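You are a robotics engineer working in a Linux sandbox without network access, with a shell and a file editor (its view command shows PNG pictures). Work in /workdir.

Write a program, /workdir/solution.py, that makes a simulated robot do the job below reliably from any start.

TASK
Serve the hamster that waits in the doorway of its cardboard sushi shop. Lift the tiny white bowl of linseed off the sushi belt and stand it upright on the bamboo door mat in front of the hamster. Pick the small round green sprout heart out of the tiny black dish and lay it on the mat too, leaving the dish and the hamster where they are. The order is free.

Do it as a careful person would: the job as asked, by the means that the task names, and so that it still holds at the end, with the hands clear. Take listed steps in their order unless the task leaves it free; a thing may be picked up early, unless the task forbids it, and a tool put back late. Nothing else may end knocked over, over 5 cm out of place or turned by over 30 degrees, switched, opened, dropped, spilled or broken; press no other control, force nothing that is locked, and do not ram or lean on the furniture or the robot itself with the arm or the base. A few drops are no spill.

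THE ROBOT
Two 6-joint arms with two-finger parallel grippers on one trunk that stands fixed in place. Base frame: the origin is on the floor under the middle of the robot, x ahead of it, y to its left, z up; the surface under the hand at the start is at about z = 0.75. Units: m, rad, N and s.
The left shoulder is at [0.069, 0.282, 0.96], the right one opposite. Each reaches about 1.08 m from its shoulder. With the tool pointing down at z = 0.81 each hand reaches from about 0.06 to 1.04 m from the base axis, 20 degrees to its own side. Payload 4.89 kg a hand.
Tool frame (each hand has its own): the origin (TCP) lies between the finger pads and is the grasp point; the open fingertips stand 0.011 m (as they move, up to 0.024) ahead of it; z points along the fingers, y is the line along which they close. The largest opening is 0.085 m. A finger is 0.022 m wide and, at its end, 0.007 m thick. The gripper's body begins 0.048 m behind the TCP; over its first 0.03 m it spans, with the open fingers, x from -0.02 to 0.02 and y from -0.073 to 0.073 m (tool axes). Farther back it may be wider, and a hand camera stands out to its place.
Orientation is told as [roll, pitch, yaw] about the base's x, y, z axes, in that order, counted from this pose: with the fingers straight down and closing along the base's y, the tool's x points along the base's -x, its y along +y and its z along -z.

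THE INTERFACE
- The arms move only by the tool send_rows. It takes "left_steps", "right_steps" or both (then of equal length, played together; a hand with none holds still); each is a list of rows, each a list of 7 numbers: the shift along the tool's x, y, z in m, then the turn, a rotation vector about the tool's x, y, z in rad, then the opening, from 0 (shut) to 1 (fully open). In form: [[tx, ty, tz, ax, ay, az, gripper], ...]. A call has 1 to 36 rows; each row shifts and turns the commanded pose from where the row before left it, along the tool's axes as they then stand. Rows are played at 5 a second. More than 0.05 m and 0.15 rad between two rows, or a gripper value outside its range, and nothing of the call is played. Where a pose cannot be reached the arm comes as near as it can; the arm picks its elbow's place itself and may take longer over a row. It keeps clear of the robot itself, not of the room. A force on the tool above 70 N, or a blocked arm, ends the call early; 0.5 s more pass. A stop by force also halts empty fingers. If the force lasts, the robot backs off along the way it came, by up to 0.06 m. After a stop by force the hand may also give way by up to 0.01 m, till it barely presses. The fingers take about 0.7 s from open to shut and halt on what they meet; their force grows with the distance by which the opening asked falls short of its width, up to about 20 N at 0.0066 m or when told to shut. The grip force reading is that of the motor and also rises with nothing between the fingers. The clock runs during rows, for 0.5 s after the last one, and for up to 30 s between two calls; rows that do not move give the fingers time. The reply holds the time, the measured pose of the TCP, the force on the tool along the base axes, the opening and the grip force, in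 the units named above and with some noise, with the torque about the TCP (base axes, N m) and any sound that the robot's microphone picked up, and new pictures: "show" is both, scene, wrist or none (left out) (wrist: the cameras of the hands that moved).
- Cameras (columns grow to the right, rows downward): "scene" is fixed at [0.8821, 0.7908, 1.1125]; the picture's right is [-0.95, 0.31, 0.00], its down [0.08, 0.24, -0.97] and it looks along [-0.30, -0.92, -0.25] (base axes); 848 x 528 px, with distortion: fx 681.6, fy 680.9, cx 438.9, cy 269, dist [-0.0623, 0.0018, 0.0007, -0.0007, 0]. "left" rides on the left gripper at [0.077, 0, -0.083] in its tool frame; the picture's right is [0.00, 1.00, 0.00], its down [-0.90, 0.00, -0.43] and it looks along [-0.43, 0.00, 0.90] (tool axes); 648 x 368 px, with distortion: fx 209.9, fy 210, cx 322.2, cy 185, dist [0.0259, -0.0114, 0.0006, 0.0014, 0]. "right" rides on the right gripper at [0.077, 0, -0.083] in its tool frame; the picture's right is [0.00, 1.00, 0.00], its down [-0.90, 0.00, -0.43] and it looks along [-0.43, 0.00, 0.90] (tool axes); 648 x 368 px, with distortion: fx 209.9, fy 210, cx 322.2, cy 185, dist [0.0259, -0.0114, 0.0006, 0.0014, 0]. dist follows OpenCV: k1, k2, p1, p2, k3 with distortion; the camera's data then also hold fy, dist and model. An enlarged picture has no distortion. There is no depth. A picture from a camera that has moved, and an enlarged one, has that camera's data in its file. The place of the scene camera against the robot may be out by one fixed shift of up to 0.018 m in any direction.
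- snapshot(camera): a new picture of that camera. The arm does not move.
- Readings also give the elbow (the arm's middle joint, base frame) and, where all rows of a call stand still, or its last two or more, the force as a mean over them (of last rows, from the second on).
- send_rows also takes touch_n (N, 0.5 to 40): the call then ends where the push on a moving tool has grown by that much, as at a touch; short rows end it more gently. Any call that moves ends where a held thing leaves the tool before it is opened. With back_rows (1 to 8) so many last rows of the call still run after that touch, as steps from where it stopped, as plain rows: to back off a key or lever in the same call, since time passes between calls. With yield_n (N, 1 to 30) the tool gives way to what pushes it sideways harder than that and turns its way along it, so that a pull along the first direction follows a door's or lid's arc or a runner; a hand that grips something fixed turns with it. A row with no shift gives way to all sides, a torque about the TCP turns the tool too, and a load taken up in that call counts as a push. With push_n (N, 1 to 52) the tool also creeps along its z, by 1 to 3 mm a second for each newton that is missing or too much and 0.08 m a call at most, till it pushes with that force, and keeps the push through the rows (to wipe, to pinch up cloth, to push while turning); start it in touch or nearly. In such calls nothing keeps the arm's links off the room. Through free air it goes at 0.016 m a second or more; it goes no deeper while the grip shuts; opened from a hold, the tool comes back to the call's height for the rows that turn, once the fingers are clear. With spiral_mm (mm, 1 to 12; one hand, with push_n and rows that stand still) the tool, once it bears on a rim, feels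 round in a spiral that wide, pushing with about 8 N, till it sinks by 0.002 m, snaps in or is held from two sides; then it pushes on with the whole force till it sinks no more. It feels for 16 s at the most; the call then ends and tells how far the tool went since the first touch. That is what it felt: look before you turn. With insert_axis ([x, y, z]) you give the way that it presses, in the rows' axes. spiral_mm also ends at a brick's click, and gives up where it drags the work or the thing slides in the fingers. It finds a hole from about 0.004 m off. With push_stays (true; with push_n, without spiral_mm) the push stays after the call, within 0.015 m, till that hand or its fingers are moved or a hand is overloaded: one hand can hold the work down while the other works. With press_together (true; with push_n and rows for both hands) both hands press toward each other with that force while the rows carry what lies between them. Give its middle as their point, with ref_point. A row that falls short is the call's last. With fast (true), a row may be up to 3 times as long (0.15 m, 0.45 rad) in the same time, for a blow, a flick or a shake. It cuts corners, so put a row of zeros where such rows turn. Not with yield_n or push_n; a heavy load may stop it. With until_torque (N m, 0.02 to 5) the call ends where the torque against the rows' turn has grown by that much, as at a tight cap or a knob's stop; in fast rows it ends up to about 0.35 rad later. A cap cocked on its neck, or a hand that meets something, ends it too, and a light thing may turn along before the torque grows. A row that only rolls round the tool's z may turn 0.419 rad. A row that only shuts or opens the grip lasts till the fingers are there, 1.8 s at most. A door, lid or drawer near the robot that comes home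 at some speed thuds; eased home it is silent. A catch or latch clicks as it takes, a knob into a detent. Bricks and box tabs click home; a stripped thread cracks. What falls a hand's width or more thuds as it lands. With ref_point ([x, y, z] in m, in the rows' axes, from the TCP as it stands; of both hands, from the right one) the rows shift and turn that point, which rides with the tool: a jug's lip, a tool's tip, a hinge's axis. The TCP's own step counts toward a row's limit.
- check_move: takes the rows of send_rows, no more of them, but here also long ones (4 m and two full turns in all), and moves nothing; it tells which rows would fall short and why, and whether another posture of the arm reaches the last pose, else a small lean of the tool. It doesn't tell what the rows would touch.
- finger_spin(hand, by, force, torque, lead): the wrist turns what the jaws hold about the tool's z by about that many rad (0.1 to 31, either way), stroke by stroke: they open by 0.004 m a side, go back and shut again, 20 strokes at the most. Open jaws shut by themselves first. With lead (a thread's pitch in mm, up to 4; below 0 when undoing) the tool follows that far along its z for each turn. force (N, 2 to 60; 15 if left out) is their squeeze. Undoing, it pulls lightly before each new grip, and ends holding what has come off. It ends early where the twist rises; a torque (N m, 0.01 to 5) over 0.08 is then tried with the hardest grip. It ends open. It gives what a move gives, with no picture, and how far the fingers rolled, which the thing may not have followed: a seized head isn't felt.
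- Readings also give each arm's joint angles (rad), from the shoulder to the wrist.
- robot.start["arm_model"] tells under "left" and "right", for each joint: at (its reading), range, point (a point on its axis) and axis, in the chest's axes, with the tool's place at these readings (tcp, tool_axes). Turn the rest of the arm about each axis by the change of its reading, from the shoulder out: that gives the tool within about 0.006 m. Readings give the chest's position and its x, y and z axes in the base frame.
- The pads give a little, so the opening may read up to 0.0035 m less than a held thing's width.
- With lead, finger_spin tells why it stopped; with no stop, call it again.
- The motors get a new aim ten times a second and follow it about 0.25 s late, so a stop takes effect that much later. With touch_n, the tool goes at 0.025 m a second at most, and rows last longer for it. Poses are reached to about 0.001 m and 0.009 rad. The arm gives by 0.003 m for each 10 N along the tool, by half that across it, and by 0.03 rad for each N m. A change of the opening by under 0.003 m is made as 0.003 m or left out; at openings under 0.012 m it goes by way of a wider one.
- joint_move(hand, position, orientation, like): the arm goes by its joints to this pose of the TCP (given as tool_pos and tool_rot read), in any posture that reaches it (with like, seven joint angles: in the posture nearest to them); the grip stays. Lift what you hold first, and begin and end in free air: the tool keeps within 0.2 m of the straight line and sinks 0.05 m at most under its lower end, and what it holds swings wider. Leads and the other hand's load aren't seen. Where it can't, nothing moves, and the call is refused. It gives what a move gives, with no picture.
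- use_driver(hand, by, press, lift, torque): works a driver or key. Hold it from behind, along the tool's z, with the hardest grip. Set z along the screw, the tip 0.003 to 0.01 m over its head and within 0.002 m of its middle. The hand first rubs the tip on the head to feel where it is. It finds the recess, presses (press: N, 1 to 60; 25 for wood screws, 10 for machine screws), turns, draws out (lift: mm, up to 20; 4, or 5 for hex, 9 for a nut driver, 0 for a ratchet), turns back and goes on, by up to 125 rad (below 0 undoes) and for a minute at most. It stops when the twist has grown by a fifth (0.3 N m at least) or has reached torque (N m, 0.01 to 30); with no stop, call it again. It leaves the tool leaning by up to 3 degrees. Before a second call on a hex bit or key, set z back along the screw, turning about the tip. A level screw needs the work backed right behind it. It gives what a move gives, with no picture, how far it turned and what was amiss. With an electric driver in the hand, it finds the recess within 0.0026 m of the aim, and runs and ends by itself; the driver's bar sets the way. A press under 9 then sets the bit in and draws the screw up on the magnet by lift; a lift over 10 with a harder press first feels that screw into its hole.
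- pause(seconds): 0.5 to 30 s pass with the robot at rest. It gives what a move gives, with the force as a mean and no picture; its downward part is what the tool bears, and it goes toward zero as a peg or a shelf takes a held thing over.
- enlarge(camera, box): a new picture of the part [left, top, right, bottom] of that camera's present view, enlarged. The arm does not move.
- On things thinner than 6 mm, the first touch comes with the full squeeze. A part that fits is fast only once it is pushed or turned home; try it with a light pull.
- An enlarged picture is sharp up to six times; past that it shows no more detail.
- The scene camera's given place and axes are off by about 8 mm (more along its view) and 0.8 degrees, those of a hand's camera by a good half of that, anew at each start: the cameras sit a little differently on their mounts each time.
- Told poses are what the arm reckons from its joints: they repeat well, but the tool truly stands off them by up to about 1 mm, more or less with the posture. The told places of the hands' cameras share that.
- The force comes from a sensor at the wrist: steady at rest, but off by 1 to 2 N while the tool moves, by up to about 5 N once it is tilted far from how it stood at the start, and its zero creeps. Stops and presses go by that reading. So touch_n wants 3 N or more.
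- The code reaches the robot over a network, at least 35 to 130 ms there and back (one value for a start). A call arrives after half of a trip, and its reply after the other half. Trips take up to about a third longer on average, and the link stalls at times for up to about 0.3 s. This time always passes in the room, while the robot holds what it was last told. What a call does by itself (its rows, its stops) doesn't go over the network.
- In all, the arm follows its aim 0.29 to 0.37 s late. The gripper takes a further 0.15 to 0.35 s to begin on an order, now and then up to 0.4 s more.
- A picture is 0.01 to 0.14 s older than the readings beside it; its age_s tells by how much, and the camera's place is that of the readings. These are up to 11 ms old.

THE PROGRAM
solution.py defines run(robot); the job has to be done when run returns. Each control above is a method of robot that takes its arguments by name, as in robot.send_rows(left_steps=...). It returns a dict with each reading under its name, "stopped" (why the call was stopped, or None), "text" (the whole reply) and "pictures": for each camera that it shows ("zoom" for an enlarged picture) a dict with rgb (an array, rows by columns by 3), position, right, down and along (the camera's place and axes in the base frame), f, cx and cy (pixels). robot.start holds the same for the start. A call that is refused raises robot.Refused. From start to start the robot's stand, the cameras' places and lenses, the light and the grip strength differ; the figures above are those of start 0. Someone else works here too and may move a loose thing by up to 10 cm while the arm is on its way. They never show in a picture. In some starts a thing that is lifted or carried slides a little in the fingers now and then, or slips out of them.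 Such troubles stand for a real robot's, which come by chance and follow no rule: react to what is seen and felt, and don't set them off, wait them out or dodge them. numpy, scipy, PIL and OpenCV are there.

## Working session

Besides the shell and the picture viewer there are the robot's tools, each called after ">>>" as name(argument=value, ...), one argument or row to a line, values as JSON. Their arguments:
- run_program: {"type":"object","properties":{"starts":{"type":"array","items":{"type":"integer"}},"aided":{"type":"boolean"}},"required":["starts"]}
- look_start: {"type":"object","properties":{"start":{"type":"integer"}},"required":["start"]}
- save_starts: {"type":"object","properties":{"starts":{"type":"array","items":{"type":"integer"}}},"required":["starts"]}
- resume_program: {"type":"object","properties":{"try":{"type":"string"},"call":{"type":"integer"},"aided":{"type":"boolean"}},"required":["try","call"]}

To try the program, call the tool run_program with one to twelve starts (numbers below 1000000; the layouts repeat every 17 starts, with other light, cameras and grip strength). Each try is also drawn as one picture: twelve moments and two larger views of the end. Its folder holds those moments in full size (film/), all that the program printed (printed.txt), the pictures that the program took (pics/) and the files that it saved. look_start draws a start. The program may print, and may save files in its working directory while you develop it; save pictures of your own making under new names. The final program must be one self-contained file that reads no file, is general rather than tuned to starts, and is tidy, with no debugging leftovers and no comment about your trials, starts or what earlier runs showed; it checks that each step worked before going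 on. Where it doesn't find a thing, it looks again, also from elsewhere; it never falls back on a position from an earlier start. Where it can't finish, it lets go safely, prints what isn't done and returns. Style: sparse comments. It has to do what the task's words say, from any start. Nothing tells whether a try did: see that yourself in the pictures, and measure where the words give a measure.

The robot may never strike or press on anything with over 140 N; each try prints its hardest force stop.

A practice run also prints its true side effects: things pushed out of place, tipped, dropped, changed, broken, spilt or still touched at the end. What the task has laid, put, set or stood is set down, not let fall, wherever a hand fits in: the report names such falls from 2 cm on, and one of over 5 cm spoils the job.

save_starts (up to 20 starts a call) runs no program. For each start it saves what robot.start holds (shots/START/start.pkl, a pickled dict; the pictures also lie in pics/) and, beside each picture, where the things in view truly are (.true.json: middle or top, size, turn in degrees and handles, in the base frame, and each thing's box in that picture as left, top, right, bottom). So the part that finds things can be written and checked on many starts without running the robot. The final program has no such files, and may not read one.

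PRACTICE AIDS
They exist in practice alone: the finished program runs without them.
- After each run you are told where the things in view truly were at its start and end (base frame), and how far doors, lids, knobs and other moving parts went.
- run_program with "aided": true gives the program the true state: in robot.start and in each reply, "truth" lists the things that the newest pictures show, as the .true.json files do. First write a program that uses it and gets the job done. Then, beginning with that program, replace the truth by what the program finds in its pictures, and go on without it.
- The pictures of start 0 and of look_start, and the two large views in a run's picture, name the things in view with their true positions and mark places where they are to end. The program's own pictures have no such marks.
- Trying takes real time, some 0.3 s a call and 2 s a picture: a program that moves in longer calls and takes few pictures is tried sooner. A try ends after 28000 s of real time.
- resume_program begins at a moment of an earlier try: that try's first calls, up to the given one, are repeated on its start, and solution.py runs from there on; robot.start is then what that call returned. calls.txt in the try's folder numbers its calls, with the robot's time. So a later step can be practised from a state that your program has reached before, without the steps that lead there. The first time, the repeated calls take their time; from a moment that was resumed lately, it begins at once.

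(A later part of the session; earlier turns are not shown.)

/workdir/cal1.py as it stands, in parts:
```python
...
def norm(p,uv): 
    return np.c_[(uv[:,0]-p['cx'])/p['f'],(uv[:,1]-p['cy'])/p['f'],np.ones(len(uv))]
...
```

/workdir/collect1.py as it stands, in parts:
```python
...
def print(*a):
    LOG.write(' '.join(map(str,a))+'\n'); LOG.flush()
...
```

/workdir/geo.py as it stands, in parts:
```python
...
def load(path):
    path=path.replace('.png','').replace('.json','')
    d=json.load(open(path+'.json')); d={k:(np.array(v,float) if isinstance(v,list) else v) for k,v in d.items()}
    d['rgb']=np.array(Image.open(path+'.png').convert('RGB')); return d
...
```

View /workdir/view/a.png

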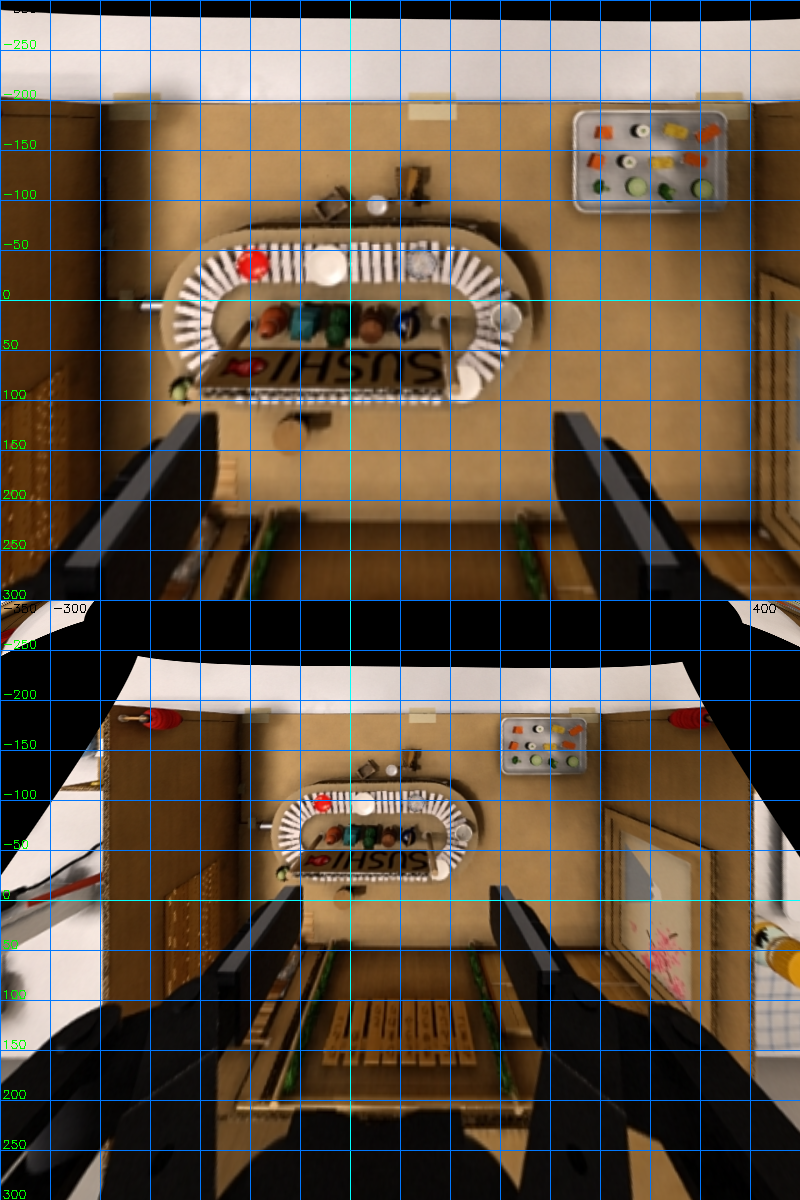

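```bash
cd /workdir; cat > main.py <<'E'
"""Serve the hamster: set the bowl of linseed and the sprout heart on the door mat.

The left hand does the job. It finds the sushi belt, calibrates its own camera on it,
and from then on measures every thing from two pictures taken side by side.
"""
import itertools

import cv2
import numpy as np
from scipy.optimize import least_squares, minimize
from scipy.spatial.transform import Rotation

UP = np.array([0.0, 0.0, 1.0])
TABLE = 0.75

# The hand. TIP is how far the ends of the nearly shut fingers stand ahead of the TCP.
FULL_OPENING = 0.085
TIP = 0.0245
PAD = 0.011
CAMERA = np.array([0.077, 0.0, -0.083 - TIP])
CAMERA_AXES = np.array([[0.0, 1.0, 0.0], [-0.903, 0.0, -0.43], [-0.43, 0.0, 0.903]]).T
TOUCH = 4.0

# The shop, measured from the middle of the belt's top; x points to the facade.
BELT_STRAIGHT, BELT_INNER, BELT_OUTER, COUNTER_RADIUS = 0.085, 0.034, 0.070, 0.085
COUNTER, FLOOR, MAT_TOP = -0.005, -0.050, -0.048
MAT_HALF = np.array([0.028, 0.052])
CARDBOARD = np.array([1.15, 1.0, 0.68])
FURNITURE = np.array([
    # x, y, half x, half y, rounding, top
    (0.0, 0.0, 2.0, 2.0, 0.0, FLOOR),
    (0.0, 0.0, 0.0, BELT_STRAIGHT, COUNTER_RADIUS, COUNTER),
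    (0.0, 0.0, 0.0, BELT_STRAIGHT, BELT_OUTER, 0.0),
    (0.0, 0.0, 0.002, 0.086, 0.005, 0.080),          # sign
    (-0.008, 0.0, 0.0, 0.055, 0.013, 0.034),         # ornaments
    (0.111, -0.050, 0.0, 0.0, 0.018, -0.015),        # stool
    (-0.108, 0.020, 0.012, 0.048, 0.012, -0.020),    # crate, saucer, spare stool
    (-0.139, 0.300, 0.051, 0.078, 0.0, -0.030),      # tray
    (0.0, -0.446, 0.21, 0.2, 0.0, 0.126),            # side walls
    (0.0, 0.590, 0.21, 0.2, 0.0, 0.126),
    (-0.180, -0.225, 0.0, 0.0, 0.03, 0.135),         # lanterns
    (-0.180, 0.380, 0.0, 0.0, 0.03, 0.135),
    (0.405, 0.0, 0.2, 0.6, 0.0, 0.130),              # facade
])
BELT_SPOTS = ((0.02, 0.0), (0.05, -0.1), (0.05, 0.1), (-0.03, -0.08), (-0.03, 0.08))
FLOOR_SPOTS = ((0.17, -0.15), (0.15, -0.05), (0.15, 0.12), (0.03, -0.2), (0.08, 0.25), (-0.12, -0.1), (-0.1, 0.15))


class Trouble(Exception):
    """A step that cannot be carried out."""


def unit(v):
    return v / np.linalg.norm(v, axis=-1, keepdims=True)


def ramp(value, low, high):
    return np.clip((value - low) / (high - low), 0.0, 1.0)


def blur(image, sigma):
    return cv2.GaussianBlur(image, (0, 0), sigma)


def attitude(roll, pitch, yaw):
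    return Rotation.from_euler("xyz", [roll, pitch, yaw]).as_matrix() @ np.diag([-1.0, 1.0, -1.0])


def circle(count):
    angles = np.arange(count) * 2 * np.pi / count
    return np.c_[np.cos(angles), np.sin(angles)]


def offsets(half, step):
    """Plane coordinates of a raster that is centred on zero."""
    counts = np.round(np.broadcast_to(half, 2) / step)
    return np.stack(np.meshgrid(*(np.arange(-n, n + 1) * step for n in counts), indexing="ij"), -1)


class Frame:
    """A level frame: a place and a turn about the vertical."""

    def __init__(self, origin, yaw=0.0):
        self.origin, self.yaw = np.array(origin, float), yaw
        self.axes = Rotation.from_rotvec(yaw * UP).as_matrix()

    def at(self, x, y, z=0.0):
        return self.origin + self.axes @ [x, y, z]

    def local(self, points):
        return (points - self.origin) @ self.axes

    def raster(self, half, step):
        return self.origin + offsets(half, step) @ self.axes[:, :2].T


# ---------------------------------------------------------------- seeing

class View:
    """An enlarged picture; mount is the camera's small turn and shift from where it is told to be."""

    def __init__(self, picture, mount=(0.0,) * 6, balance=1.0):
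        self.picture = picture
        self.rgb = (picture["rgb"] * np.asarray(balance, float)).astype(np.float32)
        self.f, self.middle = picture["f"], np.array([picture["cx"], picture["cy"]])
        told = Rotation.from_matrix(np.array([picture[k] for k in ("right", "down", "along")]).T)
        self.axes = (told * Rotation.from_rotvec(mount[:3])).as_matrix()
        self.position = np.array(picture["position"]) + told.as_matrix() @ mount[3:]

    def sample(self, points):
        """Colours seen at a 2-d array of points; black outside the picture."""
        seen = (points - self.position) @ self.axes
        pixels = self.middle + self.f * seen[..., :2] / np.maximum(seen[..., 2:], 1e-3)
        return cv2.remap(self.rgb, pixels.astype(np.float32), None, cv2.INTER_LINEAR)


def light(rgb):
    return np.log(rgb.mean(-1) + 10)


def tints(rgb):
    red, green, blue = np.moveaxis(np.log(rgb + 4), -1, 0)
    return green - red, blue - green


def paleness(rgb):
    return ramp(tints(rgb)[1], -0.30, -0.20) * ramp(rgb[..., 1], 35, 60)


def sprout_green(rgb):
    green, blue = tints(rgb)
    return ramp(green, -0.09, 0.02) * ramp(green, 0.45, 0.3) * ramp(blue, -0.12, -0.25) * ramp(rgb[..., 1], 25, 70)


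def best_match(feature, template, frames, half, step):
    """Slide a template over the feature map of each frame; gives the best score and its frame."""
    best = -1.0, None
    edge = np.array(template.shape) // 2
    for frame in frames:
        points = frame.raster(half, step)
        scores = cv2.matchTemplate(feature(points).astype(np.float32), template.astype(np.float32),
                                   cv2.TM_CCOEFF_NORMED)
        peak = np.unravel_index(scores.argmax(), scores.shape)
        if scores[peak] > best[0]:
            best = float(scores[peak]), Frame(points[tuple(peak + edge)], frame.yaw)
    return best


def belt_radius(xy):
    return np.hypot(xy[..., 0], np.maximum(np.abs(xy[..., 1]) - BELT_STRAIGHT, 0))


def find_belt(views, frames, half, step):
    """The oval of white slats, or None."""
    def whiteness(points):
        colours = [view.sample(points) for view in views]
        return np.mean([np.clip(c[..., 2] - 0.55 * c[..., 0], 0, 60) for c in colours], 0)

    radius = belt_radius(offsets((0.095, 0.18), step))
    template = ramp(radius, BELT_INNER - step, BELT_INNER + step) * ramp(radius, BELT_OUTER + step, BELT_OUTER - step)
    score, frame = best_match(whiteness, template, frames, half, step)
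    return frame if score > 0.5 else None


def calibrate(views, belt):
    """The mount at which the rays to matched features meet, and the belt's height; or None."""
    sift = cv2.SIFT_create(1500, contrastThreshold=0.02)
    features = []
    for view in views:
        keys, descriptors = sift.detectAndCompute(cv2.cvtColor(view.picture["rgb"], cv2.COLOR_RGB2GRAY), None)
        if len(keys) < 20:
            return None
        # SIFT reports its points a quarter of a pixel too far right and down.
        pixels = np.array([key.pt for key in keys]) - 0.25
        features.append((unit(np.c_[(pixels - view.middle) / view.f, np.ones(len(keys))]), descriptors))
    matches = [(i, j, features[i][0][best.queryIdx], features[j][0][best.trainIdx])
               for i, j in itertools.combinations(range(len(views)), 2)
               for best, second in cv2.BFMatcher().knnMatch(features[i][1], features[j][1], k=2)
               if best.distance < 0.75 * second.distance]
    if len(matches) < 150:
        return None
    first, second, rays_first, rays_second = map(np.array, zip(*matches))
    axes, places = np.array([v.axes for v in views]), np.array([v.position for v in views])

    def meet(mount):
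        turned, shifted = axes @ Rotation.from_rotvec(mount[:3]).as_matrix(), places + axes @ mount[3:]
        u = np.einsum("nij,nj->ni", turned[first], rays_first)
        v = np.einsum("nij,nj->ni", turned[second], rays_second)
        normal, base = np.cross(u, v), shifted[second] - shifted[first]
        sine = np.linalg.norm(normal, axis=1) + 1e-9
        along = np.sum(np.cross(base, v) * normal, 1) / sine ** 2
        return np.sum(base * normal, 1) / sine, belt.local(shifted[first] + along[:, None] * u), sine

    mount = np.zeros(6)
    for gate in (0.015, 0.003, 0.001):
        gap, points, sine = meet(mount)
        good = (np.abs(gap) < gate) & (np.abs(points[:, 2]) < 0.13) & (sine > 0.1)
        mount = least_squares(lambda m: np.r_[meet(m)[0][good] * 5 / gate, m[:3] / 0.02, m[3:] / 0.01],
                              mount, loss="soft_l1", x_scale=0.01).x
    gap, points, sine = meet(mount)
    heights = points[(np.abs(gap) < 0.0006) & (sine > 0.2) & (np.abs(belt_radius(points) - 0.052) < 0.02), 2]
    if len(heights) < 60:
        return None
    commonest = heights[(np.abs(heights - heights[:, None]) < 0.001).sum(1).argmax()]
    return mount, belt.origin[2] + np.median(heights[np.abs(heights - commonest) < 0.002])


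def colour_balance(views, belt):
    """Channel gains that give the counter's cardboard its plain colour."""
    points = belt.raster((0.09, 0.18), 0.002)
    rim = np.abs(belt_radius(belt.local(points)) - 0.078) < 0.004
    colours = np.concatenate([view.sample(points)[rim] for view in views])
    colours = colours[(colours.min(1) > 20) & (colours.max(1) < 250)]
    return CARDBOARD / np.median(colours / colours[:, 1:2], 0)


def find_mat(views, around):
    """The rectangle of fine slats on the floor, or None."""
    step = 0.0005

    def slats(points):
        maps = []
        for view in views:
            lines = cv2.GaussianBlur(light(view.sample(points)), (0, 0), sigmaX=3, sigmaY=0.6)
            ripple = lines - cv2.GaussianBlur(lines, (1, 0), sigmaX=0, sigmaY=2)
            maps.append(blur(np.minimum(np.abs(ripple), 0.025), 2.5))
        return np.mean(maps, 0)

    template = blur((np.abs(offsets(MAT_HALF + 0.014, step)) < MAT_HALF).all(-1).astype(np.float32), 2.5)
    frames = [Frame(around.origin, around.yaw + turn) for turn in np.linspace(-0.45, 0.45, 7)]
    score, mat = best_match(slats, template, frames, (0.11, 0.15), step)
    frames = [Frame(mat.origin, mat.yaw + turn) for turn in np.linspace(-0.1, 0.1, 9)]
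    score, mat = best_match(slats, template, frames, MAT_HALF + 0.025, step)
    return mat if score > 0.55 else None


def find_hamster(views, mat, bowl):
    """The middle of the grey head at the far side of the mat, or None."""
    points = Frame(mat.at(0.03, 0.0, 0.028), mat.yaw).raster((0.07, 0.09), 0.001)
    fur = np.mean([paleness(view.sample(points)) for view in views], 0)
    if bowl is not None:
        fur[np.linalg.norm((points - bowl)[..., :2], axis=-1) < 0.022] = 0
    fur = blur(np.minimum(3 * blur(fur, 2), 1), 12)
    return points[np.unravel_index(fur.argmax(), fur.shape)] if fur.max() > 0.4 else None


class Thing:
    """Something to serve. Its centre is None until it has been seen."""

    STEP = 0.0005

    def __init__(self):
        self.centre, self.served, self.tries = None, False, 0

    def candidates(self, views, middle, half):
        """Likely centres at the height of middle."""
        points = Frame(middle + self.mark * UP).raster(half, self.STEP)
        response = np.min([cv2.dilate(self.response(view.sample(points)), np.ones((5, 5))) for view in views], 0)
        response = blur(response, 2)
        for _ in range(3):
            peak = np.unravel_index(response.argmax(), response.shape)
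            if response[peak] < self.likely:
                return
            yield points[peak] - self.mark * UP
            response[np.linalg.norm(points - points[peak], axis=-1) < 0.01] = 0

    def fit(self, views, guess, freedom=3):
        """Move guess till the outline sits in all views (freedom 2 keeps its height); gives centre and quality."""
        def moved(shift):
            return guess + np.eye(3)[:, :freedom] @ shift

        simplex = 0.0012 * np.vstack([np.zeros(freedom), np.eye(freedom)])
        shift = minimize(lambda s: -sum(self.outline(view, moved(s)) for view in views), simplex[0],
                         method="Nelder-Mead", options=dict(initial_simplex=simplex, xatol=3e-5, fatol=1e-3)).x
        return moved(shift), min(self.outline(view, moved(shift)) for view in views)


class Bowl(Thing):
    """Known by its rim: a bright ring round a pale, shaded hollow."""

    name = "the bowl of linseed"
    radius, rest, mark, hollow = 0.0127, 0.007, 0.007, 0.0108
    likely, sure = 0.25, 0.3
    opening, squeeze, held, depth = 0.038, 0.018, (0.021, 0.029), 0.001
    upright, beside_nose = True, 0.012

    def response(self, rgb):
        xy = offsets(0.013, self.STEP)
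        radius = np.linalg.norm(xy, axis=-1) + 1e-9
        ring = np.exp(-((radius - self.hollow) / 0.0005) ** 2)
        slope = np.stack(np.gradient(blur(light(rgb), 0.8)), -1)
        slope /= np.linalg.norm(slope, axis=-1, keepdims=True) + 0.02
        rising = sum(cv2.filter2D(slope[..., k], -1, xy[..., k] / radius * ring / ring.sum()) for k in (0, 1))
        return rising * ramp(blur(paleness(rgb), 12), 0.3, 0.6)

    def outline(self, view, centre):
        radii = np.add.outer([self.hollow, self.radius], [-0.0006, 0.0006]).reshape(4, 1, 1)
        values = light(view.sample(centre + self.mark * UP + radii * np.c_[circle(64), np.zeros(64)]))
        inner, outer = values[1] - values[0], np.abs(values[2] - values[3])
        return float(np.mean(0.75 * inner / (np.abs(inner) + 0.08) + 0.25 * outer / (outer + 0.08)))


class Sprout(Thing):
    """Known as a pale green ball."""

    name = "the sprout heart"
    radius, rest, mark = 0.0063, 0.006, 0.0
    likely, sure = 0.4, 0.25
    opening, squeeze, held, depth = 0.023, 0.006, (0.0085, 0.017), 0.0016
    upright, beside_nose = False, -0.024

    def response(self, rgb):
        radius = np.linalg.norm(offsets(0.012, self.STEP), axis=-1)
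        disc, round_about = radius < 0.0055, np.abs(radius - 0.0105) < 0.001
        return cv2.filter2D(sprout_green(rgb), -1, disc / disc.sum() - round_about / round_about.sum())

    def outline(self, view, centre):
        sight = unit(centre - view.position)
        across = unit(np.cross(sight, view.axes[:, 1]))
        radii = (self.radius + np.array([-0.0008, -0.0003, 0.0003, 0.0008])).reshape(4, 1, 1)
        values = sprout_green(view.sample(centre + radii * (circle(64) @ [across, np.cross(sight, across)])))
        return float(values[:2].mean() - values[2:].mean())
E
cat > t1.py <<'E'
import pickle,time,main
from main import *
np.set_printoptions(precision=1,suppress=True,linewidth=200)
bm=main.best_match; S=[]
def best(*a):
    r=bm(*a); S.append(round(r[0],2)); return r
main.best_match=best
for s in (0,1,2,6,9,11):
    v=pickle.load(open(f'runs/007_start{s}/views.pkl','rb')); T=v['truth']; o=T['mini bowl']-[-.012,.14,.007]; S.clear(); t=time.process_time()
    b=find_belt([View(v['over'])],[Frame((.75,.2,z),y) for z in (.786,.806,.826) for y in np.linspace(-.6,.6,13)],(.3,.4),.003)
    P=[v[f'c{i}'] for i in range(7)]
    m,z=calibrate([View(p) for p in P],b)
    V=[View(p,m) for p in P]
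    b2=find_belt(V,[Frame([*b.origin[:2],z],b.yaw+y) for y in np.linspace(-.1,.1,21)],(.13,.21),.001)
    g=colour_balance(V,b2)
    V={k:View(p,m,g) for k,p in v.items() if k!='truth'}
    mat=find_mat([V['m0']],Frame(b2.at(.17,-.15,MAT_TOP)))
    h=find_hamster([V['m0']],mat,None)
    print(s,'belt',(b.origin-o)*1e3,round(b.yaw,2),(b2.origin-o)*1e3,round(b2.yaw,2),'mat',(mat.origin-T['bamboo door mat']-[.0005,0,.001])*1e3,round(mat.yaw,3),'ham',(h-T['hamster figure'])*1e3,S,np.round(g*100),round(time.process_time()-t,1))
    for th,n,ks,fine in ((Bowl(),'mini bowl',('c0','c3'),('b0','b1')),(Sprout(),'sprout heart',('c0','c6'),('s0','c6'))):
        W=[V[k] for k in ks]; t=time.process_time()
        for lv in (-.002,FLOOR+.001):
            for c in th.candidates(W,b2.at(0,0,lv+th.rest),(.14,.21)):
                c2,q=th.fit(W,c); print('     ',n,lv,(c-T[n])*1e3,(c2-T[n])*1e3,round(q,2),end='')
                c2,q=th.fit([V[k] for k in fine],c2); print(' fine',(c2-T[n])*1e3,round(q,2),round(time.process_time()-t,1))
E
python t1.py
```

```text
0 belt [  8.  -5. -20.] 0.0 [-1.   4.   0.3] 0.0 mat [-1.   1.   0.3] -0.025 ham [-23.2  -2.7   7.3] [0.62, 0.69, 0.85, 0.85] [ 90. 100. 103.] 2.1
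      mini bowl -0.002 [-0.5  1.5 -1.7] [-0.9  0.8  1.4] 0.78 fine [-0.8  1.   0.7] 0.76 0.2
      mini bowl -0.002 [-48.  -47.   -1.7] [-47.6 -47.2  -0.8] 0.33 fine [-45.6 -45.5  -1.9] 0.0 0.2
      mini bowl -0.049 [ -42.  -266.5  -48.7] [ -42.4 -265.9  -48.1] 0.33 fine [ -42.4 -265.9  -48.1] 0.0 0.4
      mini bowl -0.049 [ 60.5 -78.  -48.7] [ 60.4 -78.1 -48.4] 0.37 fine [ 62.4 -79.3 -47.9] 0.0 0.5
      mini bowl -0.049 [  61.  -202.5  -48.7] [  62.  -202.2  -49.3] 0.32 fine [  62.  -202.2  -49.3] 0.0 0.5
      sprout heart -0.002 [-2.   2.   1.3] [-1.3  1.5  2.1] 0.49 fine [-0.2  0.4 -0.4] 0.51 0.1
      sprout heart -0.002 [ -2.5 153.5   1.3] [ -4.  154.2   1. ] 0.13 fine [ -3.9 154.3   0.9] 0.0 0.2
      sprout heart -0.049 [ 10.5 -17.  -45.7] [ 10.4 -18.  -43.7] 0.08 fine [  9.4 -15.8 -49.4] -0.0 0.3
1 belt [5. 5. 0.] 0.0 [0.  3.  0.7] 0.0 mat [-1.  -1.5  0.7] -0.0 ham [-21.5  -4.5   7.7] [0.63, 0.69, 0.86, 0.86] [ 94. 100. 110.] 2.4
      mini bowl -0.002 [ 1.  -0.5 -1.3] [ 0.8 -1.2  1. ] 0.76 fine [ 0.6 -1.   1.1] 0.76 0.2
      mini bowl -0.002 [   3.  -167.5   -1.3] [   2.9 -167.    -0. ] 0.37 fine [   2.9 -167.    -0. ] 0.0 0.2
      mini bowl -0.049 [ -41.  -268.5  -48.3] [ -40.3 -268.2  -48.3] 0.28 fine [ -40.3 -268.2  -48.3] 0.0 0.4
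      mini bowl -0.049 [  30.  -301.   -48.3] [  29.8 -299.5  -48.2] 0.33 fine [  29.8 -299.5  -48.2] 0.0 0.4
      mini bowl -0.049 [-52.  -36.5 -48.3] [-52.6 -35.5 -47. ] 0.19 fine [-52.6 -35.5 -47. ] 0.0 0.5
      sprout heart -0.002 [-1.   0.   1.7] [-0.3 -0.9  3.2] 0.5 fine [ 0.3 -0.8  3.7] 0.54 0.1
      sprout heart -0.049 [ 12.5 -19.  -45.3] [ 11.9 -19.8 -43.1] 0.07 fine [ 14.2 -16.4 -45.9] 0.0 0.2
2 belt [  9.   2. -20.] 0.0 [-1.   3.   1.6] 0.0 mat [-2.   0.   1.6] -0.025 ham [-22.2  -4.7   8.6] [0.6, 0.71, 0.84, 0.85] [ 94. 100. 101.] 2.3
      mini bowl -0.002 [ 0.   1.  -0.4] [-0.2  0.3  2.2] 0.75 fine [-0.4  0.5  2.1] 0.71 0.2
      mini bowl -0.002 [-48.  -48.   -0.4] [-47.9 -48.2  -0.7] 0.33 fine [-46.1 -47.8  -1.6] 0.0 0.2
      mini bowl -0.049 [  9.5   1.  -47.4] [ 10.    1.1 -51.4] 0.38 fine [ 12.6   1.1 -51.6] 0.42 0.4
      mini bowl -0.049 [ -42.5 -269.   -47.4] [ -43.7 -267.7  -46. ] 0.29 fine [ -43.7 -267.7  -46. ] 0.0 0.4
      mini bowl -0.049 [ -36.  -280.5  -47.4] [ -36.5 -279.9  -46.8] 0.28 fine [ -36.5 -279.9  -46.8] 0.0 0.5
      sprout heart -0.002 [-2.   1.   2.6] [-0.9  0.   3.8] 0.5 fine [-0.7  0.3  4.8] 0.5 0.1
      sprout heart -0.002 [ -2.  152.5   2.6] [ -3.2 153.6   1.4] 0.13 fine [ -3.2 153.6   1.4] 0.0 0.2
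      sprout heart -0.049 [ 13.5 -17.  -44.4] [ 13.7 -14.3 -43.3] 0.02 fine [ 13.6 -14.3 -43.2] 0.0 0.3Traceback (most recent call last):
  File "/workdir/t1.py", line 12, in <module>
    m,z=calibrate([View(p) for p in P],b)
    ^^^
TypeError: cannot unpack non-iterable NoneType object
```

```bash
cd /workdir; cat > t2.py <<'E'
import pickle,time,main
from main import *
from PIL import Image
np.set_printoptions(precision=3,suppress=True,linewidth=200)
ims=[]
for s in (0,6,9):
    v=pickle.load(open(f'runs/007_start{s}/views.pkl','rb')); T=v['truth']; o=T['mini bowl']-[-.012,.14,.007]
    V=View(v['over']); b=find_belt([V],[Frame((.75,.2,z),y) for z in (.786,.806,.826) for y in np.linspace(-.6,.6,13)],(.3,.4),.003)
    print(s,None if b is None else (b.origin-o,b.yaw))
    c=V.sample(Frame((.75,.2,.806)).raster((.2,.3),.002)); ims.append(np.clip((c[...,2]-.55*c[...,0])*4,0,255))
Image.fromarray(np.hstack(ims).astype(np.uint8)).save('view/a.png')
E
python t2.py
```

```text
0 (array([ 0.008, -0.005, -0.02 ]), np.float64(0.0))
6 (array([ 0.212,  0.055, -0.02 ]), np.float64(0.29999999999999993))
9 (array([-0.007,  0.004,  0.   ]), np.float64(0.0))
```

```bash
cd /workdir; python - <<'E'
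s=open('main.py').read()
a=s.index('def best_match'); b=s.index('def belt_radius')
s=s[:a]+'''def best_match(feature, template, frames, half, step):
    """Correlate a template with the feature map (0 to 1) of each frame; gives the best score and its frame."""
    best = -1.0, None
    edge = np.array(template.shape) // 2
    even = np.full(template.shape, 1 / template.size, np.float32)
    template = ((template - template.mean()) / template.std() * even).astype(np.float32)
    for frame in frames:
        points = frame.raster(half, step)
        image = feature(points).astype(np.float32)
        product, mean, square = (cv2.matchTemplate(a, b, cv2.TM_CCORR)
                                 for a, b in ((image, template), (image, even), (image ** 2, even)))
        scores = product / np.sqrt(square - mean ** 2 + 0.1 ** 2)
        peak = np.unravel_index(scores.argmax(), scores.shape)
        if scores[peak] > best[0]:
            best = float(scores[peak]), Frame(points[tuple(peak + edge)], frame.yaw)
    return best


'''+s[b:]
s=s.replace('''        colours = [view.sample(points) for view in views]
        return np.mean([np.clip(c[..., 2] - 0.55 * c[..., 0], 0, 60) for c in colours], 0)
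''','''        maps = []
        for view in views:
            rgb = view.sample(points)
            lit, blue = rgb[..., 1] > 50, tints(rgb).sum(0)
            usual = np.percentile(blue[lit], 35) if lit.any() else 0.0
            maps.append(ramp(blue - usual, 0.15, 0.4) * lit)
        return np.mean(maps, 0)
''')
s=s.replace("return green - red, blue - green","return np.array([green - red, blue - green])")
s=s.replace("maps.append(blur(np.minimum(np.abs(ripple), 0.025), 2.5))","maps.append(blur(ramp(np.abs(ripple), 0, 0.025), 2.5))")
s=s.replace("likely, sure = 0.25, 0.3","likely, sure = 0.3, 0.55")
open('main.py','w').write(s)
E
sed -i 's/o=T\[.mini bowl.\]-\[-.012,.14,.007\]/o=T["mini bowl"]-[-.011,.137,.007]/; s/c2,q=th.fit(W,c); print/c2,q=th.fit(W,c)\n                if q<th.sure: continue\n                print/' t1.py; python t1.py
```

```text
0 belt [ 0. -8.  0.] 0.0 [0.  2.  0.4] 0.0 mat [-1.5  1.   0.4] -0.025 ham [-23.7  -2.7   7.4] [0.65, 0.69, 0.82, 0.82] [ 90. 100. 103.] 2.5
      mini bowl -0.002 [-0.5  1.5 -1.6] [-0.9  0.8  1.5] 0.78 fine [-0.8  1.   0.7] 0.76 0.2
      sprout heart -0.002 [-2.   2.   1.4] [-1.3  1.5  2. ] 0.48 fine [-0.2  0.4 -0.3] 0.51 0.1
1 belt [-3. -1. 20.] 0.0 [1.  0.  0.7] 0.0 mat [-1.5 -1.5  0.7] -0.0 ham [-22.   -4.5   7.7] [0.62, 0.7, 0.83, 0.83] [ 94. 100. 110.] 2.8
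      mini bowl -0.002 [ 1.  -0.5 -1.3] [ 0.8 -1.2  0.9] 0.76 fine [ 0.6 -1.   1. ] 0.76 0.2
      sprout heart -0.002 [-1.   0.   1.7] [-0.2 -1.   3.1] 0.51 fine [ 0.3 -0.8  3.8] 0.54 0.1
2 belt [ 10.  -1. -20.] 0.0 [0.  1.  1.6] 0.0 mat [-2.   0.   1.6] -0.025 ham [-22.2  -4.7   8.6] [0.56, 0.7, 0.81, 0.81] [ 94. 100. 101.] 2.7
      mini bowl -0.002 [ 0.   1.  -0.4] [-0.2  0.3  2.2] 0.75 fine [-0.4  0.5  2.1] 0.71 0.2
      sprout heart -0.002 [-2.   1.   2.6] [-0.9  0.   3.8] 0.5 fine [-0.7  0.3  4.8] 0.5 0.1
      sprout heart -0.049 [ 13.5 -17.  -44.4] [-0.8 -0.2  3.3] 0.5 fine [-0.7  0.3  4.8] 0.5 0.3
6 belt [ 6. -5.  0.] 0.0 [0.  0.  0.2] 0.0 mat [-0.5 -1.5  0.2] -0.025 ham [-23.7  -4.1   7.2] [0.67, 0.73, 0.81, 0.81] [ 93. 100. 106.] 2.6
      mini bowl -0.002 [-0.5 -0.5 -1.8] [-0.5 -1.2  0.8] 0.73 fine [-0.4 -1.   0.1] 0.68 0.2
      sprout heart -0.002 [-2.   0.5  1.2] [-3.1  2.9  1. ] 0.44 fine [-2.2  2.1 -2. ] 0.46 0.1
9 belt [-6.  1.  0.] 0.0 [0.  2.  0.2] 0.0 mat [-1.5  0.5  0.2] -0.0 ham [-23.   -2.5   7.2] [0.65, 0.72, 0.83, 0.83] [104. 100.  96.] 2.5
      mini bowl -0.002 [-0.5  1.  -1.8] [-0.6  0.2  0.6] 0.75 fine [-0.7  0.6  0.7] 0.75 0.2
      sprout heart -0.002 [-2.   2.   1.2] [-3.3  3.7  0.6] 0.42 fine [-2.8  3.6 -0.1] 0.4 0.1
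      sprout heart -0.049 [  9.5 -17.  -45.8] [  2.7  -7.2 -21.7] 0.34 fine [  2.5  -6.7 -19.8] 0.05 0.3
11 belt [ 4. -7.  0.] 0.0 [-1.   0.   0.3] 0.0 mat [-2.5 -2.   0.3] -0.025 ham [-24.7  -6.6   7.3] [0.54, 0.68, 0.81, 0.81] [ 94. 100. 107.] 2.8
      mini bowl -0.002 [-1.  -1.  -1.7] [-1.  -1.6  1. ] 0.74 fine [-1.6 -1.4  1.1] 0.72 0.2
      sprout heart -0.002 [-2.5  0.   1.3] [-4.1  2.2  2.1] 0.45 fine [-3.1  1.4 -0.6] 0.44 0.1
```

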